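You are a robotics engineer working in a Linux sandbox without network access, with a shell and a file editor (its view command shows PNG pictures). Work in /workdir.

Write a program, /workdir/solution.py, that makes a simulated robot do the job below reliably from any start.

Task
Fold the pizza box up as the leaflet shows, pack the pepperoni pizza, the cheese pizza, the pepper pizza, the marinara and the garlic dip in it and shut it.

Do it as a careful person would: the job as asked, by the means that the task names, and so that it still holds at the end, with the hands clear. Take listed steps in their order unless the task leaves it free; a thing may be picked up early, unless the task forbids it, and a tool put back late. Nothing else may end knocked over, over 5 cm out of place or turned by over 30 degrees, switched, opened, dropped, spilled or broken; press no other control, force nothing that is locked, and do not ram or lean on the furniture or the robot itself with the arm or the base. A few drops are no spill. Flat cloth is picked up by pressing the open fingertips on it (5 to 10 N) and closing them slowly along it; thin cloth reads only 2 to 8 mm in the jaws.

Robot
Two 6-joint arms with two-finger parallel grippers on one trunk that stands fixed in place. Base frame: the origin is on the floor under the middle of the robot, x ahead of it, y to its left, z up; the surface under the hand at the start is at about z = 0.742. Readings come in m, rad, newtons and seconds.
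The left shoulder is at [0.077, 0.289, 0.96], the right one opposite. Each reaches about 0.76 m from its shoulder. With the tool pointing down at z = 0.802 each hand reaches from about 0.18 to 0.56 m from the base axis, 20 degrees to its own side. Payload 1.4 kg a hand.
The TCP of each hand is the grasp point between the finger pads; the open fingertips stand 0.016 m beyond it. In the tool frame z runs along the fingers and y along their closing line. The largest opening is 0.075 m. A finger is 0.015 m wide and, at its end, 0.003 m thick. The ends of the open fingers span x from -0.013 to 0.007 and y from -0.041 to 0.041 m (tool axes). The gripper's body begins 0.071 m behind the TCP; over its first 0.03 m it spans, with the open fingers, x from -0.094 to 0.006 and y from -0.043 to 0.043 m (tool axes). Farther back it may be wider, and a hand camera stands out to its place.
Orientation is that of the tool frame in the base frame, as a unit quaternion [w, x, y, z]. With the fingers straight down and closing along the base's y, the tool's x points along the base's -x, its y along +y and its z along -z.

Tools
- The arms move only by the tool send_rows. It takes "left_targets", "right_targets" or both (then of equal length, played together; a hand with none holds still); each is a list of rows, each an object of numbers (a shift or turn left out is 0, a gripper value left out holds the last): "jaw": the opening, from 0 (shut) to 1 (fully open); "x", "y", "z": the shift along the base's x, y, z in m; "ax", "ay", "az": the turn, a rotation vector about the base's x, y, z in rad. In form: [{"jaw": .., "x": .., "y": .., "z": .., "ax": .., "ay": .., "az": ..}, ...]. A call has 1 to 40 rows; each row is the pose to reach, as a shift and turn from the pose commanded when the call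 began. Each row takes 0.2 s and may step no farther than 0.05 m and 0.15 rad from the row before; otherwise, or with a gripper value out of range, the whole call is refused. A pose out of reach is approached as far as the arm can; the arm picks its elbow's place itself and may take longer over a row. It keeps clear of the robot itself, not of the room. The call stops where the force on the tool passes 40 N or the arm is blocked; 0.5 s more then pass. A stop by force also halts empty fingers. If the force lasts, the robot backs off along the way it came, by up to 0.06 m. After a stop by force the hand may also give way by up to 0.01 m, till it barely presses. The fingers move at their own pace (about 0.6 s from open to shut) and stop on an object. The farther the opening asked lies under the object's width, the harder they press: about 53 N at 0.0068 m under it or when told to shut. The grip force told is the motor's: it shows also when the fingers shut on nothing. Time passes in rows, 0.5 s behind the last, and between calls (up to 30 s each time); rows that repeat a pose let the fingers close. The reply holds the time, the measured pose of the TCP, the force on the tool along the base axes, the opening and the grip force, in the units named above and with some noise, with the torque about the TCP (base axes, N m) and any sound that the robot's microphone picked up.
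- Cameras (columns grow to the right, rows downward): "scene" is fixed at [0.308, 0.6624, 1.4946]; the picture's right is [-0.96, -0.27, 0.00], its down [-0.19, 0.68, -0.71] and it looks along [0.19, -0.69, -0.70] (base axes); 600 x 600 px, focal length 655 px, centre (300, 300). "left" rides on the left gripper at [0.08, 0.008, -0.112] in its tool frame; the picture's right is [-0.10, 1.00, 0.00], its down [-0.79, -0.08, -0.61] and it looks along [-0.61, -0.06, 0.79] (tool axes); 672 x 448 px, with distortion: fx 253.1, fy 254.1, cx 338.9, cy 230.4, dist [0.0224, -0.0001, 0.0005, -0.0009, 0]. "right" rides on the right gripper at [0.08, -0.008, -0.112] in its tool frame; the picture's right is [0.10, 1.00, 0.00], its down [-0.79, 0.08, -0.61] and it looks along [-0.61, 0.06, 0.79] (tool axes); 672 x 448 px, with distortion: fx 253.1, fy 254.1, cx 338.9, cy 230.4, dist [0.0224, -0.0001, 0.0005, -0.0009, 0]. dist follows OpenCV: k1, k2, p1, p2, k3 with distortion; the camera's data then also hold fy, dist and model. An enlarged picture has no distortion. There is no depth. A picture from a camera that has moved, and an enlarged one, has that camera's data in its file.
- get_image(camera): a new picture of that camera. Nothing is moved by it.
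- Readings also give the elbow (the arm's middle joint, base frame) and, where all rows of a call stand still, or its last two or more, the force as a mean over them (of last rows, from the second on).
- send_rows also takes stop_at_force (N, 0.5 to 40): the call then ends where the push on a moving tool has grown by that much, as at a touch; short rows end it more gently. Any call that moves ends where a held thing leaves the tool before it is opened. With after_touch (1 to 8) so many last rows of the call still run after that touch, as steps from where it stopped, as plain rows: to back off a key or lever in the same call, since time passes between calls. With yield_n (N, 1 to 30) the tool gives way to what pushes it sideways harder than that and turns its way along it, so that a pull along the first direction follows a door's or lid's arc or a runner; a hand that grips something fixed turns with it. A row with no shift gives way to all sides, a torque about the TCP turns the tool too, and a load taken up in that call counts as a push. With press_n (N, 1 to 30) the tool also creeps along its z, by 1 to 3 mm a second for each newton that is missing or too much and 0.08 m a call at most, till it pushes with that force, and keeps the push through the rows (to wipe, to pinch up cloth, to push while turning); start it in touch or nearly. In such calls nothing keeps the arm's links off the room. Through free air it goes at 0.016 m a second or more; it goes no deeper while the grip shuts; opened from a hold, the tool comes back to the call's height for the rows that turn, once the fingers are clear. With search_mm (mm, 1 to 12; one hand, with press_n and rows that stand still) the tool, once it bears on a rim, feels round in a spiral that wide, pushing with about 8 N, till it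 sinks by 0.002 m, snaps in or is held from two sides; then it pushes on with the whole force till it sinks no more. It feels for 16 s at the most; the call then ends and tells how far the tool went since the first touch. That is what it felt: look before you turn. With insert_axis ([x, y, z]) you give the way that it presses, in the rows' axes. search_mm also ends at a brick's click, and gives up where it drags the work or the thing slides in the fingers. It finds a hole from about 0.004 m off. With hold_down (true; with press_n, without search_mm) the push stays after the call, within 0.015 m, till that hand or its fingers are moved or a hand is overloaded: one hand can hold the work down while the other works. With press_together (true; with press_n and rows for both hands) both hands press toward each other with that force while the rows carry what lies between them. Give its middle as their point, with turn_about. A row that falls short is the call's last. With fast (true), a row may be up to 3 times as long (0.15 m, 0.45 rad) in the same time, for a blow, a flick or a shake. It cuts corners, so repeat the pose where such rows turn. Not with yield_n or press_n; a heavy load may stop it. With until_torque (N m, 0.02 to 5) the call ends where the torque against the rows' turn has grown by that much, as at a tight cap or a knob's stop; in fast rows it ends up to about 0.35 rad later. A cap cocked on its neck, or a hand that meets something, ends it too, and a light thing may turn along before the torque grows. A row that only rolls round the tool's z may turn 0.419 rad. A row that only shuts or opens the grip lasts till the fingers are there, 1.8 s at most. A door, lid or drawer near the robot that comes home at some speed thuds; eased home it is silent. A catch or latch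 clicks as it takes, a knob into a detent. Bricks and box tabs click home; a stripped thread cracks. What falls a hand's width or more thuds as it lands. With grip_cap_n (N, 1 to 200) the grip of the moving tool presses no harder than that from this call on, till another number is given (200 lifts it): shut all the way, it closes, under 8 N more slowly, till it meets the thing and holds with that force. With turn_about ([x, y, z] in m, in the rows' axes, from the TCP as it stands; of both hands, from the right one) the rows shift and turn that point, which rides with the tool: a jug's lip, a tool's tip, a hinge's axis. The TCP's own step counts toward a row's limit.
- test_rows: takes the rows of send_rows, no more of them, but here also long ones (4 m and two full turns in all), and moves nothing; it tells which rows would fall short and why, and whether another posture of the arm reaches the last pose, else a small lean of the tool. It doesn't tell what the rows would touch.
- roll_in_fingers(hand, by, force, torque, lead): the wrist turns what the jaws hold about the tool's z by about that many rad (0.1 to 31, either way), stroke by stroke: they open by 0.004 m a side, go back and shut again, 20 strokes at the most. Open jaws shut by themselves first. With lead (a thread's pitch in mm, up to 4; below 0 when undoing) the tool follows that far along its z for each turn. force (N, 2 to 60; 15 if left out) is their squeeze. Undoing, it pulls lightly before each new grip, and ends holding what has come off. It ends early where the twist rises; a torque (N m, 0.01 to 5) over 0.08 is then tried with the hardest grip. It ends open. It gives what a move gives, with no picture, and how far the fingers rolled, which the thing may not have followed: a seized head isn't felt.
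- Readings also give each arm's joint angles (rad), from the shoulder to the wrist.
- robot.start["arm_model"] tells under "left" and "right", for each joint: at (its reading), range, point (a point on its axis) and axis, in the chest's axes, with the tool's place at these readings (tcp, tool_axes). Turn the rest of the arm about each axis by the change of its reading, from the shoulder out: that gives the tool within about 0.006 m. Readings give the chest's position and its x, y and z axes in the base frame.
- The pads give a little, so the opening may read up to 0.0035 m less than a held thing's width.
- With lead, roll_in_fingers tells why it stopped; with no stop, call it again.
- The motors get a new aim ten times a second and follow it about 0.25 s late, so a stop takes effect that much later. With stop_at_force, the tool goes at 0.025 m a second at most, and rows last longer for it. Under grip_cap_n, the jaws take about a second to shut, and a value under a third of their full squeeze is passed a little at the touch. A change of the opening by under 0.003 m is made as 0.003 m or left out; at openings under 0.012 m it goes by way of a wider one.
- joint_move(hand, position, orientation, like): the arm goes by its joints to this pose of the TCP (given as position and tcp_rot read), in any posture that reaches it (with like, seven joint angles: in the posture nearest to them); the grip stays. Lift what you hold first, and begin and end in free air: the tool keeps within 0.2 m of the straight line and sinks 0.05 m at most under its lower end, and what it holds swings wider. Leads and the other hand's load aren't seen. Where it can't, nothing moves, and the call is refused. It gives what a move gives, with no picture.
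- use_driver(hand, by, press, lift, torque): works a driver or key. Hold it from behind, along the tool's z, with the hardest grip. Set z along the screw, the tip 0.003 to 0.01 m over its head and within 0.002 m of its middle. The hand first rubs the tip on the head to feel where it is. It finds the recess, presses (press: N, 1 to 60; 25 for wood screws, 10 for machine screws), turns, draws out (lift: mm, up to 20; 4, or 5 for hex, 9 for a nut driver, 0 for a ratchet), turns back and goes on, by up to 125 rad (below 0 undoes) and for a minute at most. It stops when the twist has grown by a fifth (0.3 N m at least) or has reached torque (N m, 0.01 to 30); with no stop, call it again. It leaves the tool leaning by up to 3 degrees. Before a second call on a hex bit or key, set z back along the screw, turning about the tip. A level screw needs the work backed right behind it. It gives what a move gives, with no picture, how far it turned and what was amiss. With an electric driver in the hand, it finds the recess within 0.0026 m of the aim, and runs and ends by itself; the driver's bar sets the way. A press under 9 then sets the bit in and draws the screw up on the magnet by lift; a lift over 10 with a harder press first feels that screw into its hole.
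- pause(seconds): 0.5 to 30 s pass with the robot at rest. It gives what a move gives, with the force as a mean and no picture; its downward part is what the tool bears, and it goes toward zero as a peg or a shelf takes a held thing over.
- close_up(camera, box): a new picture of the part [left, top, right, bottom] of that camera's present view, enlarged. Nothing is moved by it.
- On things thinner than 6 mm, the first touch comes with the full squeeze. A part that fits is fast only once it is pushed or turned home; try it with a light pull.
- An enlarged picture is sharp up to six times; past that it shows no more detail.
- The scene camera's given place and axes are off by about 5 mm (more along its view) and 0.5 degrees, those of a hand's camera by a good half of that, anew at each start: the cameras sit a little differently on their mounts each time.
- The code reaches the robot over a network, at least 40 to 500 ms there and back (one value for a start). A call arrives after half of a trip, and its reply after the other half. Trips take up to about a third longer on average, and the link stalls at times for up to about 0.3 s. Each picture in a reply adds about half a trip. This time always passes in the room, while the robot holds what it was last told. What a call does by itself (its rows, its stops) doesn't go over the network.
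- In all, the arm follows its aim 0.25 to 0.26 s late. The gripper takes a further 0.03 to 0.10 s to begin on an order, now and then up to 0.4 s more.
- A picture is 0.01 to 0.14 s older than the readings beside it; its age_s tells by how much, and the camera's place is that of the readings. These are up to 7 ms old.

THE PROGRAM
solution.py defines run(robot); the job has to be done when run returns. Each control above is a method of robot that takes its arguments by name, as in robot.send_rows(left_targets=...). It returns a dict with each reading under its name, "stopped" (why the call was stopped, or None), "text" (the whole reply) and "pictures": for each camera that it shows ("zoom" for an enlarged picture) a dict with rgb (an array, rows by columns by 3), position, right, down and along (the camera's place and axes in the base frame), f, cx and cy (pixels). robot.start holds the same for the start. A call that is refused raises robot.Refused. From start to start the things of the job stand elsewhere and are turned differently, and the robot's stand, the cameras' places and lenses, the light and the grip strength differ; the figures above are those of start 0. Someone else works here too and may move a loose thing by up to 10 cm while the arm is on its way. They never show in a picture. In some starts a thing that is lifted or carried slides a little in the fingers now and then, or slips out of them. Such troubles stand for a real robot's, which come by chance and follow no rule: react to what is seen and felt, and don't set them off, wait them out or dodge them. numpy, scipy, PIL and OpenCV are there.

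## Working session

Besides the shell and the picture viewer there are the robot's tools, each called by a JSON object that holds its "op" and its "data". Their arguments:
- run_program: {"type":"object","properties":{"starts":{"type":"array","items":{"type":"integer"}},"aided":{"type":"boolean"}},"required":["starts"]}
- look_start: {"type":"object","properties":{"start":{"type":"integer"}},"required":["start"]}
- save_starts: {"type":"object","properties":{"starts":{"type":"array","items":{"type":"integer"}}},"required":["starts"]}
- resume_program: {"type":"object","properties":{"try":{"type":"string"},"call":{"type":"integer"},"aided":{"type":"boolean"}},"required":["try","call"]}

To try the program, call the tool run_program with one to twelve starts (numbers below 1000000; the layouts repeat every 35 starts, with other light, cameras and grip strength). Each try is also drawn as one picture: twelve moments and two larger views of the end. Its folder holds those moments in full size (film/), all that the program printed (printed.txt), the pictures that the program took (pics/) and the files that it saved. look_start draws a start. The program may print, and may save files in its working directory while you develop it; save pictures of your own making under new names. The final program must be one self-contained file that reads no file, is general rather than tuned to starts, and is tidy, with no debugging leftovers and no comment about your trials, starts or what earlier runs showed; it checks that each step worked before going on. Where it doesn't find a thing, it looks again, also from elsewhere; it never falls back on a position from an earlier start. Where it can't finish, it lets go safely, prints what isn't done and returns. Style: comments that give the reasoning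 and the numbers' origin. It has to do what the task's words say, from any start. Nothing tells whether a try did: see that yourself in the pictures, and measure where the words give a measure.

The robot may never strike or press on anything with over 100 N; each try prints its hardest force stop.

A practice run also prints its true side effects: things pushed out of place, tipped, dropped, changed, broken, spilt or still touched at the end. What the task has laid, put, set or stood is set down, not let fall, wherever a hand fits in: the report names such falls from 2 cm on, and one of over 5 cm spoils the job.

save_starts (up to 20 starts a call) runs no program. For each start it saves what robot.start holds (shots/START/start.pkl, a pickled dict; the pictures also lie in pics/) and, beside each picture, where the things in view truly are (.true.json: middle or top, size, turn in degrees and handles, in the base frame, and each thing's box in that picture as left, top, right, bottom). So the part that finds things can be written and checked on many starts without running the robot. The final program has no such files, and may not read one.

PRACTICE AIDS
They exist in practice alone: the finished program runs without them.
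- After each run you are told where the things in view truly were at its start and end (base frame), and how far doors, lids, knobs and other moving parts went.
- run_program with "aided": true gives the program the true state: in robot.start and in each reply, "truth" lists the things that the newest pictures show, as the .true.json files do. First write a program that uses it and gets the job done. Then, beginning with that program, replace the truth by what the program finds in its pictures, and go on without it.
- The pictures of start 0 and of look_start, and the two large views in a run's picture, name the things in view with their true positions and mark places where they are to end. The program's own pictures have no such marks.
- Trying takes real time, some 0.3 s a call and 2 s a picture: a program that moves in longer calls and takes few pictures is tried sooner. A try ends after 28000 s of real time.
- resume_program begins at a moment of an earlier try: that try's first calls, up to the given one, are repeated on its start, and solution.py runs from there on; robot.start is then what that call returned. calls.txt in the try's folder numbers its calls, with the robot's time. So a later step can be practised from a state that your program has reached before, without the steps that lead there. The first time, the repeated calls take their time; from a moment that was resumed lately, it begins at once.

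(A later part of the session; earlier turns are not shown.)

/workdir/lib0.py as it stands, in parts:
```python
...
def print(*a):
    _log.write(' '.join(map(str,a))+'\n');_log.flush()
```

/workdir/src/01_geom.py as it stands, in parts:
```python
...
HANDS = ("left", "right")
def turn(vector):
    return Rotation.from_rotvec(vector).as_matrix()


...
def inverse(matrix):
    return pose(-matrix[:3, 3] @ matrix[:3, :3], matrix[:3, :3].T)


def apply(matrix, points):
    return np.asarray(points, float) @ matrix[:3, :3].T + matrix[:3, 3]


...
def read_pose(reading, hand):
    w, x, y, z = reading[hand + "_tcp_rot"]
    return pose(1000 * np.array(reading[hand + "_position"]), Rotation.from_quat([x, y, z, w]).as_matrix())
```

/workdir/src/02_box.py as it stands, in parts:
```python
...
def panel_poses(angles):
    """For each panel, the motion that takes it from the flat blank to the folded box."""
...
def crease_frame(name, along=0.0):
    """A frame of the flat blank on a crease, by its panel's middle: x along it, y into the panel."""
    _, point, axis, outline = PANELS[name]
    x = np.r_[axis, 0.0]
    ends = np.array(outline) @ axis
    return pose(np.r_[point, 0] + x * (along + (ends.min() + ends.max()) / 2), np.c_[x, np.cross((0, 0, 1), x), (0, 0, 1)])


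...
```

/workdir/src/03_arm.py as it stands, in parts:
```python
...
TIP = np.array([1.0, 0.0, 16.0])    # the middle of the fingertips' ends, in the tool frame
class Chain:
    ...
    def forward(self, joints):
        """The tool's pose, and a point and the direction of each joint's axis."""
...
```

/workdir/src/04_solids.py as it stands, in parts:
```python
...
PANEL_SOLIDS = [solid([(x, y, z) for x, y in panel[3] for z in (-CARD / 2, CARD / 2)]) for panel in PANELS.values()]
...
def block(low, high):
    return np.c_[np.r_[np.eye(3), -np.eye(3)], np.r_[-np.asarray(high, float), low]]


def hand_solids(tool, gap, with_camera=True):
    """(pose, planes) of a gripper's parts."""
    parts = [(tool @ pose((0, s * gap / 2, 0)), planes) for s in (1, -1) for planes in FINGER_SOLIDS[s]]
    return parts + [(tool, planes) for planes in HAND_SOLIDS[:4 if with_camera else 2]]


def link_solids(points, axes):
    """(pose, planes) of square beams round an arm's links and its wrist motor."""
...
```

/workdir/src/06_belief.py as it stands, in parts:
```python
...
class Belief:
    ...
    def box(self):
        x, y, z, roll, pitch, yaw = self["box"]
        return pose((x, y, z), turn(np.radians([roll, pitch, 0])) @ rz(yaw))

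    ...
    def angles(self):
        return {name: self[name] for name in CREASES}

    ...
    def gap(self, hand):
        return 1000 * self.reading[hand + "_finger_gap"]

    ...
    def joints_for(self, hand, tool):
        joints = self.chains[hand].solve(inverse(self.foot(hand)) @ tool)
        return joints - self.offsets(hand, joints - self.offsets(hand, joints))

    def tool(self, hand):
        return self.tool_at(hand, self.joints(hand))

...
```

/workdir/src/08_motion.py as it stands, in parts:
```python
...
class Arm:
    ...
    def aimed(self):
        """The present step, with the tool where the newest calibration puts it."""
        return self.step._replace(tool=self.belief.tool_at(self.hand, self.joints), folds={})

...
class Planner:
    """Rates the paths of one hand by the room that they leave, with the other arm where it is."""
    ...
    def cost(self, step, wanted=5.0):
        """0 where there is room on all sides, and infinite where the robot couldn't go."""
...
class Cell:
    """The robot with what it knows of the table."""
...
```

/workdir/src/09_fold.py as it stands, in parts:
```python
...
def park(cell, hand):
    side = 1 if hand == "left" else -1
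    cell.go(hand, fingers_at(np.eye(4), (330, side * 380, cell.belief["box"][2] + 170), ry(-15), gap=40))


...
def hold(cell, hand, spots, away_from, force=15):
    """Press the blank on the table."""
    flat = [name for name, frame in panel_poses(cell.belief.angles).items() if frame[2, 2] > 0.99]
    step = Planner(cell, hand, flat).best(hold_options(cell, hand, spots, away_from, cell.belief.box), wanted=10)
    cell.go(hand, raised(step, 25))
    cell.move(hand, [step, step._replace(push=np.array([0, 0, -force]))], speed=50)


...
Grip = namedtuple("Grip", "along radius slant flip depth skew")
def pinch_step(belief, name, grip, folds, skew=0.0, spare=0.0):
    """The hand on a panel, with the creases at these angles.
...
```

```bash
cd /workdir && cat src/08_motion.py src/09_fold.py
```

```text
# ---------------------------------------------------------------------------------------------
# Moving. The joints are springs with friction, so the command has to lead the wanted path by
# the friction's dead band, and a push is made by leading it farther still.
# ---------------------------------------------------------------------------------------------

OPEN = 75.0
DOWN = np.diag([-1.0, 1.0, -1.0])    # fingers down, closing along y, camera toward the robot
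DEAD_BAND = np.radians([0.27, 0.6, 0.52, 0.42, 0.42, 0.42])    # lag of each joint in free moves
STIFFNESS = np.array([80.0, 80, 80, 10, 10, 10])               # N m per rad
OTHER = {"left": "right", "right": "left"}

# One pose on a path: the tool's true pose, the opening, the fingertips' push (N), whether the
# jaws squeeze what holds them that far apart, and the crease angles that are different by then.
Step = namedtuple("Step", "tool gap push squeeze folds", defaults=[np.zeros(3), False, {}])


def fingers_at(frame, point, rotation=np.eye(3), gap=0.0, push=(0, 0, 0), **more):
    """The step that has the middle of the fingertips at a point of a frame, turned from straight down."""
    return Step(frame @ pose(point, rotation @ DOWN) @ pose(-TIP), gap, frame[:3, :3] @ push, **more)


def drawn_back(step, distance):
    return step._replace(tool=step.tool @ pose((0, 0, -distance)), push=np.zeros(3))


def raised(step, height):
    return step._replace(tool=pose((0, 0, height)) @ step.tool, push=np.zeros(3))


def blend(first, last, share):
    return last._replace(tool=between(first.tool, last.tool, share), gap=first.gap + share * (last.gap - first.gap),
                         push=first.push + share * (last.push - first.push))


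def rows_between(first, last, speed):
    """How many rows of 0.2 s it takes; a radian counts as 200 mm and a newton as 2 mm."""
    way = max(np.linalg.norm(last.tool[:3, 3] - first.tool[:3, 3]), abs(last.gap - first.gap) / 2,
              200 * np.linalg.norm(rotvec(last.tool[:3, :3] @ first.tool[:3, :3].T)),
              2 * np.linalg.norm(last.push - first.push))
    return max(1, int(np.ceil(way / min(0.2 * speed, 24))))


class Trouble(Exception):
    """A step of the job didn't work."""


class Arm:
    """Turns paths of the true tool into the rows of one hand."""

    def __init__(self, hand, belief):
        self.hand, self.belief, self.chain = hand, belief, belief.chains[hand]
        self.step = Step(belief.tool(hand), belief.gap(hand))
        self.take_over()

    def take_over(self):
        """Go on from where the arm is."""
        self.command = read_pose(self.belief.reading, self.hand)
        self.joints = self.belief.joints(self.hand)
        self.heading = np.zeros(6)    # from -1 to 1: the way that each joint last went
        self.step = self.step._replace(tool=self.belief.tool(self.hand), push=np.zeros(3))

    def aimed(self):
        """The present step, with the tool where the newest calibration puts it."""
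        return self.step._replace(tool=self.belief.tool_at(self.hand, self.joints), folds={})

    def advance(self, step):
        """The pose to command for the next step."""
        joints = self.belief.joints_for(self.hand, step.tool)
        self.heading = np.clip(self.heading + (joints - self.joints) / np.radians(0.15), -1, 1)
        self.joints, self.step = joints, step
        tool, points, axes = self.chain.forward(joints)
        torque = np.cross(axes, apply(tool, TIP) - points) @ step.push / 1000
        return self.chain.forward(self.chain.within(joints + self.heading * DEAD_BAND + torque / STIFFNESS))[0]

    def rows(self, steps):
        origin, rows = self.command, []
        for step in steps:
            target = self.advance(step)
            size = max(np.linalg.norm(target[:3, 3] - self.command[:3, 3]) / 49,    # a row's limits
                       np.linalg.norm(rotvec(target[:3, :3] @ self.command[:3, :3].T)) / 0.148)
            self.command = between(self.command, target, 1 / max(size, 1))
            values = np.r_[(self.command[:3, 3] - origin[:3, 3]) / 1000, rotvec(self.command[:3, :3] @ origin[:3, :3].T),
                           0 if step.squeeze else np.clip(step.gap / OPEN, 0, 1)]
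            rows.append(dict(zip(("x", "y", "z", "ax", "ay", "az", "jaw"), values.tolist())))
        return rows


class Planner:
    """Rates the paths of one hand by the room that they leave, with the other arm where it is."""

    # The robot refuses to bring a hand nearer to its trunk than this.
    TRUNK = staticmethod(distance_to([(np.eye(4), block((-200, -450, 0), (168, 450, 868)))]
                                     + [(pose((60, y, 0)), block((-85, -85, 0), (85, 85, 1020))) for y in (300, -300)]))

    def __init__(self, cell, hand, touching=()):
        self.belief, self.hand, self.chain = cell.belief, hand, cell.belief.chains[hand]
        self.other = distance_to(self.belief.arm_solids(OTHER[hand]))
        self.clutter = distance_to(cell.clutter)
        self.apart = np.array([name not in touching for name in PANELS])
        self.boxes = {}

    def card(self, folds):
        """The distance to the panels that are not to be touched, and the points of their edges."""
        key = tuple(folds.items())
        if key not in self.boxes:
            frames = self.belief.box @ np.array(list(panel_poses({**self.belief.angles, **folds}).values()))
            edges = np.einsum("nij,nj->ni", frames[EDGE_PANEL, :3, :3], EDGE_POINT) + frames[EDGE_PANEL, :3, 3]
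            solids = [pair for pair, apart in zip(zip(frames, PANEL_SOLIDS), self.apart) if apart]
            self.boxes[key] = distance_to(solids), edges[self.apart[EDGE_PANEL]]
        return self.boxes[key]

    def cost(self, step, wanted=5.0):
        """0 where there is room on all sides, and infinite where the robot couldn't go."""
        joints = self.belief.joints_for(self.hand, step.tool)
        local = hand_points(step.gap)
        points = apply(step.tool, local)
        _, _, elbow, wrist, motor, _ = self.chain.forward(joints)[1]
        links = np.r_[np.linspace(elbow, wrist, 6), [motor]]
        robot = min(self.TRUNK(points), self.TRUNK(links) - 45, self.other(points) - 15, self.other(links) - 60)
        if robot < 0:
            return np.inf
        to_panels, edges = self.card(step.folds)
        card = min(to_panels(points), distance_to(hand_solids(step.tool, step.gap))(edges))
        table = points[local[:, 2] < -10, 2].min() - self.belief["box"][2]
        shortfalls = (wanted - card, wanted - table, (15 - robot) / 5, (wanted - self.clutter(points)) / 4)
        return np.sum(np.maximum(shortfalls, 0) ** 2)

    def best(self, options, wanted=5.0):
        """Of (dislike, steps, result), the result with the least sum of dislike and worst step."""
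        ranked = []
        for dislike, steps, result in options:
            room = min(self.chain.room(self.belief.joints_for(self.hand, step.tool)) for step in steps)
            if room > 1.5:
                ranked.append((dislike + max(8 - room, 0) ** 2 / 4, steps, result))
        least, chosen = np.inf, None
        for dislike, steps, result in sorted(ranked, key=lambda entry: entry[0]):
            worst = 0
            for step in steps:
                if dislike + worst < least:
                    worst = max(worst, self.cost(step, wanted))
            if dislike + worst < least:
                least, chosen = dislike + worst, result
        if chosen is None:
            raise Trouble(f"the {self.hand} arm can't get there")
        self.least = least
        return chosen


class Cell:
    """The robot with what it knows of the table."""

    TABLE_GUESS = 742.0    # from the task; the true height is found by the cameras

    def __init__(self, robot):
        self.robot = robot
        self.belief = Belief(robot.start, {hand: Chain(robot.start, hand) for hand in HANDS})
        self.belief.state[self.belief.part["box"][2]] = self.TABLE_GUESS
        self.arms = {hand: Arm(hand, self.belief) for hand in HANDS}
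        self.scene = View("scene", robot.start["pictures"]["scene"])
        self.lane = None    # the blank's first pose: the strip of table along it is known to be clear

    @property
    def clutter(self):
        """Beside the lane lie other things, none taller than the box's walls."""
        return [(self.lane, block((-300, y, -50), (500, y + 500, height))) for y, height in ((165, 30), (-655, 50))]

    def move(self, hand, steps, speed=120, rest=0, **options):
        """Take a hand through a list of steps at about this speed (mm/s), then rest so many rows."""
        arm, fine = self.arms[hand], []
        for first, last in zip([arm.aimed(), *steps], steps):
            count = rows_between(first, last, speed)
            fine += [blend(first, last, (row + 1) / count) for row in range(count)]
        fine += fine[-1:] * rest
        if min(arm.chain.room(self.belief.joints_for(hand, step.tool)) for step in fine) < -3:
            raise Trouble(f"a path is out of the {hand} arm's reach")
        while fine:
            rows = arm.rows(fine[:40])
            reply = self.belief.reading = self.robot.send_rows(**{hand + "_targets": rows}, **options)
            done = len(rows)
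            if reply["stopped"]:
                arm.take_over()
                row = re.search(r"row (\d+)", reply["stopped"])
                # Card that turns between the jaws lets them close, which the robot takes for a loss.
                if not (row and "left the tool" in reply["stopped"]):
                    raise Trouble(reply["stopped"])
                done = max(1, int(row[1]))
            fine = fine[done:]

    def go(self, hand, goal):
        """Take a hand through free air, along its joints, leaning the arm back as far as is needed."""
        arm, belief = self.arms[hand], self.belief
        first, last = arm.joints, belief.joints_for(hand, goal.tool)
        options = []
        for lift, spread in itertools.product((0, 6, 12, 20, 30, 42), (0, 20)):
            swerve = np.radians([-spread, -lift, 0, 0, 0, 0])
            corners = [first, first + swerve * (0, 1, 1, 1, 1, 1), (first + last) / 2 + swerve,
                       last + swerve * (0, 1, 1, 1, 1, 1), last]
            path = [joints for a, b in zip(corners, corners[1:])
                    for joints in np.linspace(a, b, 1 + int(np.ceil(np.linalg.norm((b - a) * (2, 2, 2, 1, 1, 1)) / 0.3)))[1:]]
            steps = [goal._replace(tool=belief.tool_at(hand, joints), folds={}) for joints in path[:-1]] + [goal]
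            options.append((0.1 * (lift + spread), steps, steps))
        self.move(hand, Planner(self, hand).best(options, wanted=15), rest=1)

    def wait(self, seconds):
        while seconds > 0:
            self.belief.reading = self.robot.pause(seconds=float(np.clip(seconds, 0.5, 30)))
            seconds -= 30

    def picture(self, camera):
        return View(camera, self.robot.get_image(camera=camera)["pictures"][camera])

    def close_up(self, point, radius):
        """The scene camera's enlarged picture of a ball round a point."""
        scene = self.scene
        local = apply(inverse(scene.stated), point)
        half = min(scene.focal[0] * radius / local[2], scene.size[0] / 2)
        middle = np.clip(scene.project(local), half, scene.size - half)
        box = [int(value) for value in (*(middle - half), *(middle + half))]
        return View("scene", self.robot.close_up(camera="scene", box=box)["pictures"]["zoom"])

    def look(self, *cameras):
        """Update the belief from new pictures. Returns the best share of edges that were found."""
        shares = []
        for camera in cameras:
            if camera == "scene":
                view = self.close_up(apply(self.belief.box, (40, 0, 20)), 260)
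            else:
                view = self.picture(camera)
            shares.append(self.belief.see_box(view))
        return max(shares)

    def tip(self, hand, finger=0):
        """Where a fingertip is in the box's frame."""
        tip = TIP + (0, finger * self.belief.gap(hand) / 2, 0)
        return apply(inverse(self.belief.box) @ self.belief.tool(hand), tip)


# ---------------------------------------------------------------------------------------------
# Folding. A crease takes about 0.15 N m. Pushed with a fingertip, that bends the soft arm by
# centimetres; turned in a pinch, by a degree. So flaps are pinched wherever the wrist allows.
# ---------------------------------------------------------------------------------------------

def leaning(bearing, lean):
    """The turn that swings the fingertips from straight down toward a bearing."""
    return rz(bearing) @ ry(-lean) @ rz(-bearing)


def park(cell, hand):
    side = 1 if hand == "left" else -1
    cell.go(hand, fingers_at(np.eye(4), (330, side * 380, cell.belief["box"][2] + 170), ry(-15), gap=40))


def view_from(cell, hand, point, heading):
    """Hover with the fingertips at a point of the box, turned about that way, and look."""
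    box = cell.belief.box
    away = apply(box, point) - cell.arms[hand].chain.points[0]
    bearing = np.degrees(np.arctan2(away[1], away[0])) - cell.belief["box"][5]
    steps = {(lean, twist): fingers_at(box, point, leaning(bearing, lean) @ rz(heading + twist), OPEN)
             for lean in (10, 25, 40, 55) for twist in (0, -30, 30)}
    cell.go(hand, Planner(cell, hand).best(((lean + abs(twist)) / 20, [step], step) for (lean, twist), step in steps.items()))
    view = cell.picture(hand)
    cell.belief.see_fingertips(view)
    return cell.belief.see_box(view)


def survey(cell):
    """Find the blank, and by it the errors of both arms and all cameras."""
    belief = cell.belief
    belief.state[belief.part["box"][[0, 1, 5]]] = find_blank(belief, cell.scene)
    belief.see_box(cell.scene)
    cell.lane = belief.box
    for hand in HANDS:
        belief.see_fingertips(View(hand, cell.robot.start["pictures"][hand]))
    park(cell, "right")
    for point, heading in (((0, 90, 110), -20), ((-20, 90, 60), 25), ((60, 60, 70), -70)):
        view_from(cell, "left", point, heading)
    park(cell, "left")
    for point, heading in (((0, -60, 110), 10), ((20, -70, 70), -30), ((0, 50, 70), 70)):
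        view_from(cell, "right", point, heading)
    cell.lane = belief.box


def hold_options(cell, hand, spots, away_from, box):
    """Ways to press the shut fingertips on a flat panel, with the hand far from a point of the box."""
    work = apply(box, away_from)
    for spot, bearing, lean, heading in itertools.product(spots, range(-180, 180, 30), (15, 30, 45, 58), (-90, 0, 90)):
        step = fingers_at(box, (*spot, CARD / 2), rz(bearing) @ ry(-lean) @ rz(heading))
        step = raised(step, box[2, 3] + CARD / 2 - apply(step.tool, hand_points(0))[:, 2].min())
        nearest = np.linalg.norm(apply(step.tool, HAND_POINTS) - work, axis=1).min()
        yield lean / 20 + max(230 - nearest, 0) / 10, [step, raised(step, 25)], step


def hold(cell, hand, spots, away_from, force=15):
    """Press the blank on the table."""
    flat = [name for name, frame in panel_poses(cell.belief.angles).items() if frame[2, 2] > 0.99]
    step = Planner(cell, hand, flat).best(hold_options(cell, hand, spots, away_from, cell.belief.box), wanted=10)
    cell.go(hand, raised(step, 25))
    cell.move(hand, [step, step._replace(push=np.array([0, 0, -force]))], speed=50)


def let_go(cell, hand):
    step = raised(cell.arms[hand].aimed(), 0)
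    cell.move(hand, [step, raised(step, 25)], speed=50)


def reach_for(cell, hand, options, touching):
    """Choose among paths, go to the start of the best, look, and give it as it should then be.

    The options are (dislike, function that makes the path's parts from the present belief).
    """
    def flat(make):
        return [step for part in make() for step in part]

    make = Planner(cell, hand, touching).best((dislike, flat(make), make) for dislike, make in options)
    note('chose',make.func.__name__,make.args[1:])
    cell.go(hand, flat(make)[0])
    cell.belief.box_may_slide(3)
    cell.look(hand)
    return make()


def prise_path(belief, name, width, tilt, along, lean, flip):
    """One fingertip pins the blank, the other pad catches a flap's edge, and the hand tips over."""
    frame = belief.box @ crease_frame(name, along)
    gap, spare, force = OPEN - 1, 6, 24
    pin = gap - spare - width

    def step(angle, span, push, **more):
        middle = np.array([0, -pin, CARD / 2 + 5.5 * sin(abs(lean))]) + rx(angle) @ (0, span / 2, 0)
        return fingers_at(frame, middle, rx(angle) @ ry(lean) @ rz(flip), span, (0, 0, -push), **more)

    def span(angle):    # from the pinning tip to the flap's edge
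        return pin * cos(angle) + np.sqrt(width ** 2 - (pin * sin(angle)) ** 2) - 4

    # The outer tip has to reach the table, a card's thickness lower, and to bear on it a little.
    down = [raised(step(-5.5, gap, 0), 25), step(-5.5, gap, 0), step(-5.5, gap, force)]
    catch = [step(-5, span(0), force, squeeze=True)]
    lift = [step(angle, span(angle), force, squeeze=True) for angle in np.linspace(0, tilt, 4)]
    leave = [step(tilt, gap, force / 2), step(tilt, gap, 0), raised(step(tilt, gap, 0), 25)]
    return down, catch, lift, leave


def prise(cell, name, width, tilt, places):
    """Bend a flap that lies flat far enough for a finger to get at its edge."""
    belief = cell.belief
    options = [(abs(along) / 30 + abs(lean) / 4 + less / 3, partial(prise_path, belief, name, width, tilt - less, along, lean, flip))
               for along, lean, flip, less in itertools.product(places, (0, -12, 12), (0, 180), (0, 8, 15))]
    down, catch, lift, leave = reach_for(cell, "right", options, touching=(name, PANELS[name][0], "inner"))
    cell.move("right", down, speed=50)
    cell.move("right", catch, speed=20, rest=4, grip_cap_n=13)
    show(cell,'right','caught')
    cell.move("right", lift, speed=100)
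    show(cell,'right','lifted')
    cell.move("right", leave, speed=80)
    belief.box_may_slide(5)


Grip = namedtuple("Grip", "along radius slant flip depth skew")


def pinch_step(belief, name, grip, folds, skew=0.0, spare=0.0):
    """The hand on a panel, with the creases at these angles.

    The fingers cross the panel's edge at (along, radius) of its crease's frame and reach that
    depth over it, slanted in its plane from square to the crease. With a skew the panel stands
    across the jaws: its edge on the outer pad, and the inner fingertip on its face.
    """
    frame = (belief.box @ panel_poses({**belief.angles, **folds})[name] @ crease_frame(name, grip.along)
             @ pose((0, grip.radius, -CARD / 2), rx(skew - 90) @ ry(grip.slant)))
    gap = grip.depth * np.tan(np.radians(skew)) + CARD / cos(skew)
    return fingers_at(frame, (0, -gap / 2, -grip.depth), rz(grip.flip), min(gap + spare, OPEN),
                      squeeze=not spare, folds=folds)


def fold_path(belief, name, grip, farthest, final, others):
    first = belief[name]

    def step(angle, skew=0.0, spare=0.0):
        return pinch_step(belief, name, grip, {**others, name: angle}, skew, spare)

    around = pinch_step(belief, name, grip, {}, grip.skew, 18)
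    upright = [step(first + grip.skew - skew, skew) for skew in np.linspace(grip.skew, 0, 2 + int(grip.skew / 15))]
    over = [step(angle) for angle in np.linspace(first + grip.skew, farthest, 2 + int(abs(farthest - first - grip.skew) / 15))[1:]]
    back = [step(angle) for angle in np.linspace(farthest, final, 5)[1:]]
    free = step(final, spare=30)
    return [drawn_back(around, grip.depth + 20), around], upright, over, back + [free, drawn_back(free, grip.depth + 20)]


def fold(cell, name, options, seconds):
    """Pinch a flap, bend it beyond its place, and hold it there while the crease sets."""
    belief = cell.belief
    near, upright, over, leave = reach_for(cell, "right", options, touching=[name])
    cell.move("right", near, speed=60)
    cell.move("right", upright[:1], rest=1, grip_cap_n=25)
    cell.move("right", upright[1:], speed=50, rest=2)
    show(cell,'right','upright')
    cell.move("right", over, speed=90)
    show(cell,'right','over')
    cell.wait(seconds)
    cell.move("right", leave, speed=90)
    belief.box_may_slide(6)
    belief.assume(name, 80, 20)


def fold_side(cell, name):
    belief = cell.belief
    prise(cell, name, width_of(name), 40, (0, -25, 25, -50, 50))
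    belief.assume(name, 20, 10)
    cell.look("right")
    depth = np.clip(width_of(name) * sin(belief[name]) - 2, 10, 20)
    options = [(abs(along) / 30 + abs(slant) / 8 + abs(lean) / 8,
                partial(fold_path, belief, name, Grip(along, width_of(name), slant, flip, depth, max(0, 90 - lean - belief[name])), 138, 88, {}))
               for along, slant, flip, lean in itertools.product((0, -25, 25, -50, 50), (0, -15, 15, -28, 28), (0, 180), (0, 8))]
    fold(cell, name, options, 30)
    cell.look("right")


def fold_ear(cell, name):
    belief = cell.belief
    wall = PANELS[name][0]
    up = np.sign(crease_frame(name)[1, 0] * crease_frame(name)[1, 3])    # the way along the crease to the top edge
    options = [(abs(slant) / 8 + less / 3 + abs(radius - 40) / 4,
                partial(fold_path, belief, name, Grip(up * 22, radius, up * 90 + slant, flip, 17, 0), 145 - less, 88, {wall: min(belief[wall], 85)}))
               for radius, slant, flip, less in itertools.product((40, 44), (0, -15, 15), (0, 180), (0, 10, 25, 45, 60))]
    fold(cell, name, options, 30)
    belief.loosen(wall, 4)
    cell.look("right")
```

```bash
cd /workdir && cat src/dev.py exp.py tools/load.py; ls tools runs; cat runs/019_start10/log.txt | cut -c1-220
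```

```text
# ======================= development only =======================
import pickle as _pk, os as _os, time as _time
np.set_printoptions(precision=1,suppress=True,linewidth=220)
_log=open('log.txt','w'); _S={'n':0,'calls':0,'truth':{},'cell':None}
def note(*a):
    _log.write(' '.join(f'{x:.2f}' if isinstance(x,(float,np.floating)) else str(x) for x in a)+'\n');_log.flush()
_N={'left side':'left','right side':'right','front wall':'front','wall top':'top','inner wall':'inner','back wall':'back','left lid wing':'left flap','right lid wing':'right flap','front flap':'lip','lid flap':'lip'}
def _sh(n): return {'left':'L','right':'R'}.get(n,''.join(w[0] for w in n.split()) if ' ' in n else n)
class Spy:
    def __init__(s,r): s._r=r; s.start=r.start; s.Refused=r.Refused; s._t(r.start)
    def _t(s,r):
        _S['truth']={_N.get(n:=x['name'].replace('pizza box ',''),n):x for x in r.get('truth',[])}
    def __getattr__(s,n):
        def f(**k):
            r=getattr(s._r,n)(**k);_S['calls']+=1;s._t(r)
            for l in r['text'].split('\n'):
                if any(w in l for w in('sound','click','heard','thud','left the','slip','reach','stopped')): note('  TEXT',l)
            return r
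        return f
def truth(full=False):
    T=_S['truth'];b=T.get('pizza box')
    now={_sh(k):(f"{v['now']:.0f}" if abs(v['now'])>2.5 else '0') for k,v in sorted(T.items()) if 'now' in v}
    if b: now['box']='(%.0f %.0f %.0f y%.0f t%.0f)'%(*np.array(b['centre'])*1000,b['yaw']+90,b['tilt'])
    old=_S.setdefault('told',{});out=' '.join(f'{k}={v}' for k,v in now.items() if old.get(k,'0')!=v or(full and v!='0'));old.update(now)
    return 'T '+out if out else ''
def est(b): return f"E {b['box'][[0,1,2,5]]} "+' '.join(f'{_sh(k)}={b[k]:.0f}'+'?'*(k in b.vague()) for k in sorted(CREASES) if abs(b[k])>2.5)
def show(cell,h,t='',finger=0):
    b=cell.belief;a=cell.arms[h];want=apply(inverse(b.box)@a.step.tool,TIP+(0,finger*a.step.gap/2,0));r=b.reading
    note(f"#{_S['calls']} {t} {h[0]} tip",cell.tip(h,finger),'err',cell.tip(h,finger)-want,'F',np.array(r[h+'_ft_force']),f"gap {b.gap(h):.1f}/{r[h+'_finger_force']:.0f}",truth())
_see=Belief.see_box
def _see_box(self,view):
    t=_time.process_time();pre=(self.state.copy(),self.covariance.copy(),self.reading);q=_see(self,view);n=f"{_S['calls']:03}_{view.camera}"
    note(f"  look {n} q={q:.2f}",est(self),truth(True))
    im=view.rgb[...,::-1].copy();l=self.outline(view,np.arange(len(EDGE_POINT)),self.robot_solids(view.camera))
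    for p,s in zip(l.pixels,self.support(view,l)): cv2.circle(im,(int(p[0]*8),int(p[1]*8)),7,(255,0,0) if s>.5 else (0,0,255),-1,cv2.LINE_AA,3)
    cv2.imwrite(f'fit_{n}.jpg',im)
    return q
Belief.see_box=_see_box
def snap(cell,p=(0,0,20),r=130,cam='scene'):
    v=cell.close_up(apply(cell.belief.box,p),r) if cam=='scene' else cell.picture(cam)
    cv2.imwrite(f"snap_{_S['calls']:03}.jpg",v.rgb[...,::-1]);note('  snap',_S['calls'],truth())
def mark(cell,name):
    cell.belief.reading=cell.robot.pause(seconds=.5)
    d={k:v for k,v in cell.__dict__.items() if k not in('robot','belief','arms','scene')}
    _pk.dump((_S['start'],cell.belief.state,cell.belief.covariance,{h:(a.command,a.joints,a.heading,tuple(a.step)) for h,a in cell.arms.items()},d,_S['calls']),open(f'mark_{name}.pkl','wb'))
    note('MARK',name,'call',_S['calls'],'t',cell.belief.reading['time'])
def begin(robot,saved=None):
    robot=Spy(robot);_S['start']=now=robot.start
    if saved is None: return Cell(robot)
    robot.start,x,P,arms,d,_S['calls']=_pk.load(open(saved,'rb'));_S['start']=robot.start
    cell=Cell(robot);cell.__dict__.update(d);b=cell.belief;b.state,b.covariance,b.reading=x,P,now
    for h,a in cell.arms.items(): a.command,a.joints,a.heading,s=arms[h];a.step=Step(*s)
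    return cell
def zoomtip(cell,h,box=(270,140,410,233)):
    im=cell.robot.close_up(camera=h,box=list(box))['pictures']['zoom']['rgb'];cv2.imwrite(f"snap_{_S['calls']:03}.jpg",np.asarray(im)[...,::-1])
_best=Planner.best
def _best2(self,*a,**k):
    t=_time.process_time();r=_best(self,*a,**k);t=_time.process_time()-t
    if t>1.5 or self.least>(12 if k.get('wanted',0)<15 else 150): note(f'  plan {self.hand} cost {self.least:.1f} in {t:.1f}s',k)
    return r
Planner.best=_best2
def guarded(f):
    def run(robot):
        try: f(robot)
        except Exception:
            import traceback;note(traceback.format_exc()[-700:])
    return run
@guarded
def run(robot):
    cell=begin(robot);b=cell.belief
    survey(cell);mark(cell,'survey')
    fold_side(cell,'left');fold_side(cell,'right');mark(cell,'sides')
    hold(cell,'left',[(x,y) for x in (100,150) for y in (0,40)],(-90,30,150))
    fold_ear(cell,'left front ear');fold_ear(cell,'right front ear');mark(cell,'ears')
import glob,pickle,os,sys,time
exec(''.join(open(f).read() for f in sorted(glob.glob('/workdir/src/[0-9]*.py'))))
np.set_printoptions(precision=1,suppress=True,linewidth=200)
note=print
def recs(d):
    f=open(d+'/rec.pkl','rb');R=[]
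    while True:
        try: R.append(pickle.load(f))
        except EOFError: return R
def newest(): return max(glob.glob('/workdir/runs/*'),key=os.path.getmtime)
runs:
002_start4
003_start14
004_start10
005_start10
005_start17
005_start3
006_start10
007_start10
008_start10
009_start10
010_start10
011_start10
012_start10
013_start10
014_start10
015_start10
016_start10
017_start10
018_start10
019_start10

tools:
fit0.py
load.py
mont.py
reg.py
  look 000_scene q=0.98 E [ 383.  -153.4  736.8   -3.4]  T box=(381 -158 737 y-4 t0)
  look 003_left q=0.96 E [ 380.8 -156.6  738.1   -3.3]  T box=(381 -158 737 y-4 t0)
  look 005_left q=0.98 E [ 382.7 -154.4  737.    -3.4]  T box=(381 -158 737 y-4 t0)
  look 007_left q=0.93 E [ 384.6 -151.7  737.6   -3.6]  T box=(381 -158 737 y-4 t0)
  look 010_right q=0.98 E [ 382.3 -152.6  736.8   -3.7]  T box=(381 -158 737 y-4 t0)
  look 012_right q=0.98 E [ 381.4 -153.3  737.4   -3.7]  T box=(381 -158 737 y-4 t0)
  look 014_right q=0.97 E [ 380.6 -154.4  738.1   -3.6]  T box=(381 -158 737 y-4 t0)
MARK survey call 15 t 36.60
chose prise_path ('left', np.float64(49.69999999999999), 40, 0, 0, 0)
  look 017_right q=0.98 E [ 380.9 -155.   736.9   -3.6]  T box=(381 -158 737 y-4 t0)
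#19 caught r tip [  1.2 110.8  -2.3] err [ 1.2  5.7 -1. ] F [ 0.9  2.4 21.3] gap 59.5/11 T box=(381 -156 737 y-4 t0)
#20 lifted r tip [-3.9 99.1 14.2] err [-3.9  3.5 -6.1] F [ 0.3  6.1 22.9] gap 49.9/6 T L=47 box=(381 -159 737 y-4 t0)
  look 022_right q=0.97 E [ 381.9 -159.4  737.    -3.2] L=22 T L=20 box=(381 -163 737 y-3 t0)
chose fold_path ('left', Grip(along=0, radius=np.float64(49.69999999999999), slant=0, flip=0, depth=np.float64(16.58741311457148), skew=np.float64(60.037960700437424)), 138, 88, {})
  look 024_right q=0.97 E [ 381.5 -159.3  737.    -3.1] L=21 T L=20 box=(381 -163 737 y-3 t0)
#27 upright r tip [-1.4 91.  34.7] err [-1.4 -5.6  1.9] F [ 0.7 -0.1  4.1] gap 2.5/25 T L=78 box=(380 -170 737 y-3 t0)
#28 over r tip [-0.  66.5 25. ] err [-0.  -0.4  2.8] F [-0.6  0.8  2.6] gap 2.4/24 T L=136 box=(383 -162 737 y-3 t0)
  look 031_right q=0.98 E [ 383.2 -159.2  736.8   -3.3] L=81 T L=81 box=(383 -164 737 y-3 t0)
  plan right cost 20.0 in 0.2s {}
chose prise_path ('right', np.float64(49.69999999999999), 40, 0, 0, 180)
  look 033_right q=0.98 E [ 383.9 -160.5  736.6   -3.5] L=81 T box=(383 -164 737 y-3 t0)
#35 caught r tip [   3.  -111.2   -1.9] err [ 3.  -6.1 -0.6] F [-0.1 -1.  24.2] gap 57.0/13 T box=(383 -163 737 y-3 t0)
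#36 lifted r tip [  4.5 -93.3   7.9] err [  4.5   2.2 -12.3] F [ 1.   1.8 20.6] gap 26.0/0 T R=20 box=(384 -157 737 y-4 t0)
  look 038_right q=0.97 E [ 384.1 -152.3  736.5   -3.8] L=81 R=20 T R=18 box=(383 -155 737 y-4 t0)
  plan right cost 12.6 in 0.7s {}
chose fold_path ('right', Grip(along=0, radius=np.float64(49.69999999999999), slant=0, flip=180, depth=np.float64(15.014733250807936), skew=np.float64(61.97996216298071)), 138, 88, {})
  look 040_right q=0.95 E [ 384.4 -152.   736.4   -4. ] L=81 R=18 T R=18 box=(383 -155 737 y-4 t0)
#43 upright r tip [  0.4 -93.1  36.9] err [0.4 4.5 2.8] F [ 1.4  0.  -0.2] gap 2.5/22 T R=75 box=(384 -149 738 y-4 t1)
#44 over r tip [  0.5 -63.7  25.7] err [0.5 2.1 2.5] F [-2.1 -1.6  2.2] gap 2.4/21 T R=135 box=(385 -152 737 y-4 t0)
  look 047_right q=0.92 E [ 384.7 -150.2  736.3   -3.9] L=81 R=79 T L=81 R=81 box=(384 -153 737 y-4 t0)
MARK sides call 48 t 163.50
~~~^^^^^^^^^^^^^^^^^^^^^^^^^
  File "solution.py", line 1120, in fold
    near, upright, over, leave = reach_for(cell, "right", options, touching=[name])
                                 ~~~~~~~~~^^^^^^^^^^^^^^^^^^^^^^^^^^^^^^^^^^^^^^^^^
  File "solution.py", line 1042, in reach_for
    make = Planner(cell, hand, touching).best((dislike, flat(make), make) for dislike, make in options)
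  File "solution.py", line 1216, in _best2
    t=_time.process_time();r=_best(self,*a,**k);t=_time.process_time()-t
                             ~~~~~^^^^^^^^^^^^^
  File "solution.py", line 872, in best
    raise Trouble(f"the {self.hand} arm can't get there")
<run_path>.Trouble: the right arm can't get there
```

View /workdir/start0/pics/000_scene.png

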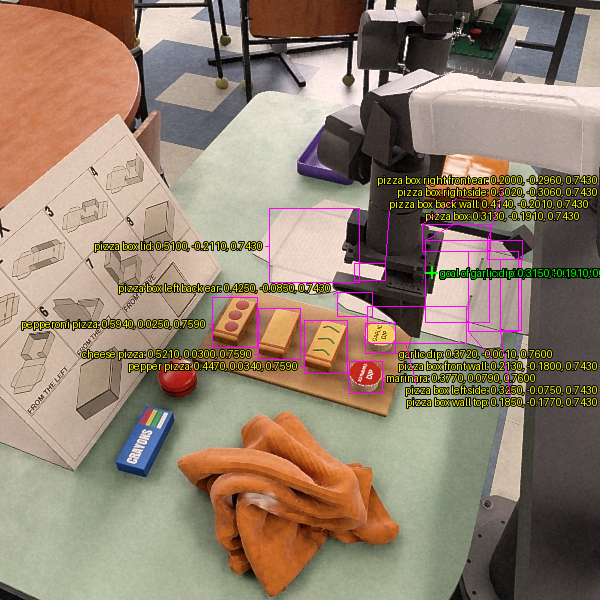

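```bash
cd /workdir && ls runs/019_start10 runs/019_start10/film v; python3 -c "
import json
d=json.load(open('shots/10/pics/000_scene.true.json'))
for x in (d if isinstance(d,list) else d.get('things',d)): print(x)
" | cut -c1-420
```

```text
runs/019_start10:
calls.txt
film
film.png
fit_000_scene.jpg
fit_003_left.jpg
fit_005_left.jpg
fit_007_left.jpg
fit_010_right.jpg
fit_012_right.jpg
fit_014_right.jpg
fit_017_right.jpg
fit_022_right.jpg
fit_024_right.jpg
fit_031_right.jpg
fit_033_right.jpg
fit_038_right.jpg
fit_040_right.jpg
fit_047_right.jpg
log.txt
mark_sides.pkl
mark_survey.pkl
pics
printed.txt
solution.py

runs/019_start10/film:
00_0s.png
01_13s.png
02_24s.png
03_37s.png
04_43s.png
05_56s.png
06_61s.png
07_103s.png
08_111s.png
09_125s.png
10_158s.png
11_173s.png

v:
cal_fit.pkl
f10_00.png
f10_01.png
f10_02.png
f10_03.png
f10_04.png
f10_05.png
f10_06.png
f10_07.png
f10_08.png
f10_09.png
f10_10.png
f10_11.png
f10_12.png
f10_13.png
f10_14.png
f10_15.png
f10_16.png
f10_17.png
f10_18.png
f10_19.png
f10_20.png
f10_21.png
f10_22.png
f10_23.png
f10_24.png
f10_25.png
f10_26.png
f10_27.png
f10_28.png
f10_29.png
f10_30.png
f10_31.png
f10_32.png
f17_00.png
f17_01.png
f17_02.png
f17_03.png
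f17_04.png
f17_05.png
f17_06.png
f17_07.png
f17_08.png
f17_09.png
f17_10.png
f17_11.png
f17_12.png
f17_13.png
f17_14.png
f17_15.png
f17_16.png
f17_17.png
f17_18.png
f17_19.png
f17_20.png
f17_21.png
f17_22.png
f17_23.png
f17_24.png
f17_25.png
f17_26.png
f17_27.png
f17_28.png
f17_29.png
f17_30.png
f17_31.png
f17_32.png
f3_00.png
f3_01.png
f3_02.png
f3_03.png
f3_04.png
f3_05.png
f3_06.png
f3_07.png
f3_08.png
f3_09.png
f3_10.png
f3_11.png
f3_12.png
f3_13.png
f3_14.png
f3_15.png
f3_16.png
f3_17.png
f3_18.png
f3_19.png
f3_20.png
f3_21.png
f3_22.png
f3_23.png
f3_24.png
f3_25.png
f3_26.png
f3_27.png
f3_28.png
f3_29.png
f3_30.png
f3_31.png
f3_32.png
r009.png
r010.png
r011.png
{'name': 'pizza box', 'centre': [0.381, -0.158, 0.737], 'size': [0.183, 0.153, 0.003], 'yaw': -94.0, 'tilt': 0, 'foot_top_z': [0.735, 0.738], 'box': [190, 359, 363, 511]}
{'name': 'pepperoni pizza', 'centre': [0.582, 0.08, 0.753], 'size': [0.086, 0.042, 0.019], 'yaw': -96.0, 'tilt': 0, 'foot_top_z': [0.743, 0.762], 'box': [247, 243, 296, 285]}
{'name': 'pizza box inside', 'top': [0.383, -0.158, 0.738], 'size': [0.156, 0.116], 'yaw': -94.0}
{'name': 'cheese pizza', 'centre': [0.509, 0.088, 0.753], 'size': [0.086, 0.042, 0.019], 'yaw': -94.0, 'tilt': 0, 'foot_top_z': [0.743, 0.762], 'box': [219, 270, 259, 304]}
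{'name': 'pepper pizza', 'centre': [0.435, 0.096, 0.753], 'size': [0.086, 0.042, 0.019], 'yaw': -97.0, 'tilt': 0, 'foot_top_z': [0.743, 0.762], 'box': [188, 296, 219, 325]}
{'name': 'marinara', 'centre': [0.368, 0.144, 0.754], 'size': [0.045, 0.045, 0.021], 'yaw': -96.0, 'tilt': 0, 'foot_top_z': [0.743, 0.764], 'box': [125, 290, 150, 318]}
{'name': 'garlic dip', 'centre': [0.359, 0.065, 0.754], 'size': [0.045, 0.045, 0.021], 'yaw': -96.0, 'tilt': 0, 'foot_top_z': [0.743, 0.764], 'box': [149, 327, 180, 351]}
{'name': 'orange t-shirt', 'centre': [0.399, 0.347, 0.762], 'corners': [[0.533, 0.338, 0.765], [0.377, 0.465, 0.738], [0.25, 0.35, 0.743], [0.419, 0.219, 0.741]], 'top_z': 0.816, 'own_corners': [[0.416, 0.289, 0.741], [0.373, 0.32, 0.737], [0.434, 0.352, 0.736], [0.254, 0.362, 0.742]], 'lies_open': 0.2, 'neck': [0.366, 0.391, 0.737], 'box': [13, 195, 128, 268]}
{'name': 'pizza box left front ear', 'centre': [0.286, -0.036, 0.737], 'handles': [[0.263, -0.044, 0.737]], 'moves': 'turns', 'axis': [0.06, 1.0, 0.0], 'pivot': [0.315, -0.037, 0.737], 'now': -0.0, 'shut_open': [90.0, 0.0], 'box': [141, 391, 191, 435]}
{'name': 'pizza box wall top', 'centre': [0.252, -0.15, 0.737], 'moves': 'turns', 'axis': [0.06, 1.0, 0.0], 'pivot': [0.256, -0.15, 0.737], 'now': -0.0, 'shut_open': [90.0, 0.0], 'box': [157, 435, 237, 537]}
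{'name': 'pizza box front wall', 'centre': [0.28, -0.152, 0.737], 'moves': 'turns', 'axis': [0.06, 1.0, 0.0], 'pivot': [0.305, -0.153, 0.737], 'now': -0.0, 'shut_open': [90.0, 0.0], 'box': [159, 414, 272, 537]}
{'name': 'pizza box inner wall', 'centre': [0.225, -0.148, 0.737], 'handles': [[0.209, -0.147, 0.737]], 'moves': 'turns', 'axis': [0.06, 1.0, 0.0], 'pivot': [0.249, -0.15, 0.737], 'now': 0.0, 'shut_open': [90.0, 0.0], 'box': [126, 437, 233, 560]}
{'name': 'wooden serving board', 'centre': [0.468, 0.093, 0.739], 'size': [0.17, 0.3, 0.008], 'yaw': -96.0, 'tilt': 0, 'foot_top_z': [0.735, 0.743], 'box': [112, 234, 318, 376]}
{'name': 'pizza box left side', 'centre': [0.388, -0.042, 0.737], 'moves': 'turns', 'axis': [1.0, -0.06, 0.0], 'pivot': [0.387, -0.067, 0.737], 'now': 0.0, 'shut_open': [90.0, 0.0], 'box': [173, 340, 276, 412]}
{'name': 'pizza box right front ear', 'centre': [0.271, -0.268, 0.737], 'handles': [[0.249, -0.262, 0.737]], 'moves': 'turns', 'axis': [0.06, 1.0, 0.0], 'pivot': [0.301, -0.27, 0.737], 'now': -0.0, 'shut_open': [90.0, 0.0], 'box': [236, 511, 298, 564]}
{'name': 'yo-yo', 'centre': [0.592, 0.209, 0.751], 'size': [0.054, 0.054, 0.032], 'yaw': -96.0, 'tilt': 0, 'foot_top_z': [0.735, 0.767], 'box': [211, 210, 243, 239]}
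```

```bash
cd /workdir && cat > tools/off.py <<'EOF'
exec(open('/workdir/tools/load.py').read())
import json,copy
def show(*a,**k): pass
def snap(*a,**k): pass
class Fake:
    """Ideal kinematics, no physics."""
    class Refused(Exception): pass
    def __init__(s,n):
        s.start=pickle.load(open(f'/workdir/shots/{n}/start.pkl','rb'));s.r={k:v for k,v in s.start.items() if k!='pictures'};s.r['stopped']=None;s.r['text']='';s.t=0
    def send_rows(s,**k):
        s.r=dict(s.r)
        for h in HANDS:
            rows=k.get(h+'_targets')
            if rows:
                s.t+=.2*len(rows)+.5
                P=read_pose(s.r,h);w=rows[-1]
                s.r[h+'_position']=list(P[:3,3]/1000+[w['x'],w['y'],w['z']])
                x,y,z,q=Rotation.from_matrix(turn([w['ax'],w['ay'],w['az']])@P[:3,:3]).as_quat();s.r[h+'_tcp_rot']=[q,x,y,z]
                s.r[h+'_finger_gap']=max(w['jaw']*.075,.0025)
        return s.r
    def pause(s,seconds): s.t+=seconds;return s.r
def true_things(n):
    T={}
    for c in('scene','left','right'):
        for x in json.load(open(f'/workdir/shots/{n}/pics/000_{c}.true.json')): T[x['name']]=x
    return T
def fake(n,x=None,**angles):
    cell=Cell(Fake(n));b=cell.belief;t=true_things(n)['pizza box']
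    b.state[b.part['box']]=[*np.array(t['centre'])*1000,0,0,t['yaw']+90]
    cell.lane=b.box
    if x is not None: b.state[b.part['box'][:3]]=apply(b.box,((x-b['box'][0])/b.box[0,0],0,0))
    for k,v in angles.items(): b.state[b.part[k.replace('_',' ')]]=v
    cell.look=lambda *a:1.0
    return cell
EOF
cat > /tmp/t1.py <<'EOF'
exec(open('/workdir/tools/off.py').read())
cell=fake(10,left=81,right=81);b=cell.belief
print(np.degrees(b.chains['right'].limits))
park(cell,'left');park(cell,'right')
for name in ('left front ear','right front ear','left back ear','right back ear'):
    up = np.sign(crease_frame(name)[1, 0] * crease_frame(name)[1, 3])
    for flip in (0,180):
      for sg in (1,-1):
        g=Grip(up*22,40,sg*up*90,flip,17,0)
        s=[pinch_step(b,name,g,{name:a}) for a in (0,70,145)]
        print(name,flip,sg,'z',s[0].tool[:3,2],'tip',apply(inverse(b.box)@s[0].tool,TIP),[np.degrees(b.joints_for('right',x.tool))[3:] for x in s])
EOF
python3 /tmp/t1.py
```

```text
Traceback (most recent call last):
  File "/tmp/t1.py", line 2, in <module>
    cell=fake(10,left=81,right=81);b=cell.belief
  File "<string>", line 28, in fake
  File "<string>", line 25, in true_things
TypeError: string indices must be integers, not 'str'
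```

```bash
cd /workdir && python3 -c "
import json
d=json.load(open('shots/10/pics/000_scene.true.json'));print(d.keys())"; sed -i "s/_{c}.true.json')): T/_{c}.true.json'))['things']: T/" tools/off.py; python3 /tmp/t1.py
```

```text
dict_keys(['time_s', 'things'])
[[-148.  173.]
 [ -88.  118.]
 [   2.  175.]
 [ -88.   88.]
 [   2.  178.]
 [-118.  118.]]
left front ear 0 1 z [-0.  -0.2 -1. ] tip [-113.5   96.3   30.4] [array([47.4, 95.8, 50.4]), array([ 47.5,  95.7, -18.7]), array([ 46.9,  95.6, -93.2])]
left front ear 0 -1 z [0.  0.2 1. ] tip [-113.5  101.6   64. ] [array([-175.9,   85.2,  -57.7]), array([-184.7,   82.9,   32.3]), array([-138.7,   82.4,  113. ])]
left front ear 180 1 z [-0.  -0.2 -1. ] tip [-113.5   96.3   30.4] [array([  42.2,   94.2, -117.4]), array([ 40. ,  96.3, 155.7]), array([49. , 97.1, 73.5])]
left front ear 180 -1 z [0.  0.2 1. ] tip [-113.5  101.6   64. ] [array([-148.3,   83.6,  135.2]), array([-146.1,   83.7, -155.8]), array([-156.1,   83.8,  -81.3])]
right front ear 0 1 z [ 0.   0.2 -1. ] tip [-113.5  -96.3   30.4] [array([  20.7,   81.3, -165.3]), array([ 23.9,  82.2, -80. ]), array([ 31. ,  81.3, -18.9])]
right front ear 0 -1 z [-0.  -0.2  1. ] tip [-113.5 -101.6   64. ] [array([171.1,  98.4, 159.1]), array([170.1,  98.5,  89.8]), array([168.7,  98.4,  14. ])]
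right front ear 180 1 z [ 0.   0.2 -1. ] tip [-113.5  -96.3   30.4] [array([24.1, 81.1,  9.4]), array([23.8, 81.1, 78.4]), array([ 23.4,  81.1, 154. ])]
right front ear 180 -1 z [-0.  -0.2  1. ] tip [-113.5 -101.6   64. ] [array([151.7,  97.7, -31.3]), array([ 169.6,   97. , -109.7]), array([ 204.9,   98.2, -169.7])]
left back ear 0 1 z [-0.  -0.2 -1. ] tip [113.5  96.3  30.4] [array([105.4,  97.7,  32. ]), array([60.7, 98. , 97.3]), array([  49.8,   97.1, -177.2])]
left back ear 0 -1 z [0.  0.2 1. ] tip [113.5 101.6  64. ] [array([-112.5,   82.4,  -32.4]), array([-111.3,   82.4, -102.7]), array([-110.6,   82.4, -177.1])]
left back ear 180 1 z [-0.  -0.2 -1. ] tip [113.5  96.3  30.4] [array([  63.6,   97.1, -142.3]), array([ 64.9,  97.1, -72.1]), array([65.8, 97.2,  2.3])]
left back ear 180 -1 z [0.  0.2 1. ] tip [113.5 101.6  64. ] [array([-98. ,  82. , 152.9]), array([-115.7,   81.6,   88.8]), array([-135.9,   82.3,    3.6])]
right back ear 0 1 z [ 0.   0.2 -1. ] tip [113.5 -96.3  30.4] [array([  38.6,   81. , -174. ]), array([ 39. ,  81. , 115.3]), array([39.8, 81. , 40.5])]
right back ear 0 -1 z [-0.  -0.2  1. ] tip [ 113.5 -101.6   64. ] [array([249. ,  98.8, 168.9]), array([ 240.6,   98.3, -132.6]), array([210.2,  98.2, -59.2])]
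right back ear 180 1 z [ 0.   0.2 -1. ] tip [113.5 -96.3  30.4] [array([54. , 81. ,  4.9]), array([ 46.1,  81.4, -53.8]), array([  31.8,   81.3, -129.2])]
right back ear 180 -1 z [-0.  -0.2  1. ] tip [ 113.5 -101.6   64. ] [array([229.1,  98.7, -13.7]), array([229.9,  98.8,  57.1]), array([231.4,  98.8, 132. ])]
```

```bash
cd /workdir && cat >> tools/off.py <<'EOF'
from scipy.spatial import HalfspaceIntersection
from scipy.optimize import linprog
_V={}
def verts(pl):
    k=pl.tobytes()
    if k not in _V:
        r=linprog([0,0,0,-1],A_ub=np.c_[pl[:,:3],np.ones(len(pl))],b_ub=-pl[:,3],bounds=[(None,None)]*4)
        _V[k]=HalfspaceIntersection(pl,r.x[:3]).intersections
    return _V[k]
def draw(cell,steps={},folds={},zoom=0.55,centre=(380,-50,850),views=('top','side'),size=400):
    """steps: hand -> Step"""
    b=cell.belief;S=[]
    for h,col in(('left',(60,160,60)),('right',(200,90,60))):
        st=steps.get(h) or cell.arms[h].aimed();folds={**folds,**st.folds}
        S+=[(f,p,col) for f,p in hand_solids(st.tool,st.gap)+link_solids(*b.chains[h].forward(b.joints_for(h,st.tool))[1:])]
    S+=[(b.box@f,p,(200,200,200)) for f,p in zip(panel_poses({**b.angles,**folds}).values(),PANEL_SOLIDS)]
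    S+=[(np.eye(4),block((0,-400,745),(145,400,865)),(90,90,90))]
    out=[]
    for v in views:
        R={'top':np.array([[1,0,0],[0,-1,0],[0,0,1.]]),'side':np.array([[1,0,0],[0,0,-1],[0,-1,0.]])@b.box[:3,:3].T,'front':np.array([[0,-1,0],[0,0,-1],[-1,0,0.]])@b.box[:3,:3].T}[v]
        im=np.full((size,size,3),255,np.uint8)
        P=[((apply(f,verts(p))-centre)@R.T*zoom+size/2,c) for f,p,c in S]
        for q,c in sorted(P,key=lambda e:e[0][:,2].mean()):
            h=cv2.convexHull(np.int32(q[:,:2]*4));o=im.copy();cv2.fillConvexPoly(o,h,c,cv2.LINE_AA,2);im=cv2.addWeighted(o,.5,im,.5,0);cv2.polylines(im,[h],True,(0,0,0),1,cv2.LINE_AA,2)
        out.append(im)
    return np.vstack(out)
EOF
cat > /tmp/t1.py <<'EOF'
exec(open('/workdir/tools/off.py').read())
cell=fake(10,left=81,right=81);b=cell.belief
park(cell,'left');park(cell,'right')
hold(cell,'left',[(x,y) for x in (100,150) for y in (0,40)],(-90,30,150))
ims=[]
for name,flip in (('left front ear',0),):
    up = np.sign(crease_frame(name)[1, 0] * crease_frame(name)[1, 3])
    g=Grip(up*22,40,up*90,flip,17,0)
    for a in (0,70,145):
        s=pinch_step(b,name,g,{name:a});ims.append(draw(cell,{'right':s}));print(Planner(cell,'right',[name]).cost(s))
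cv2.imwrite('/workdir/v/m.png',np.hstack(ims))
EOF
python3 /tmp/t1.py
```

```text
inf
inf
inf
```

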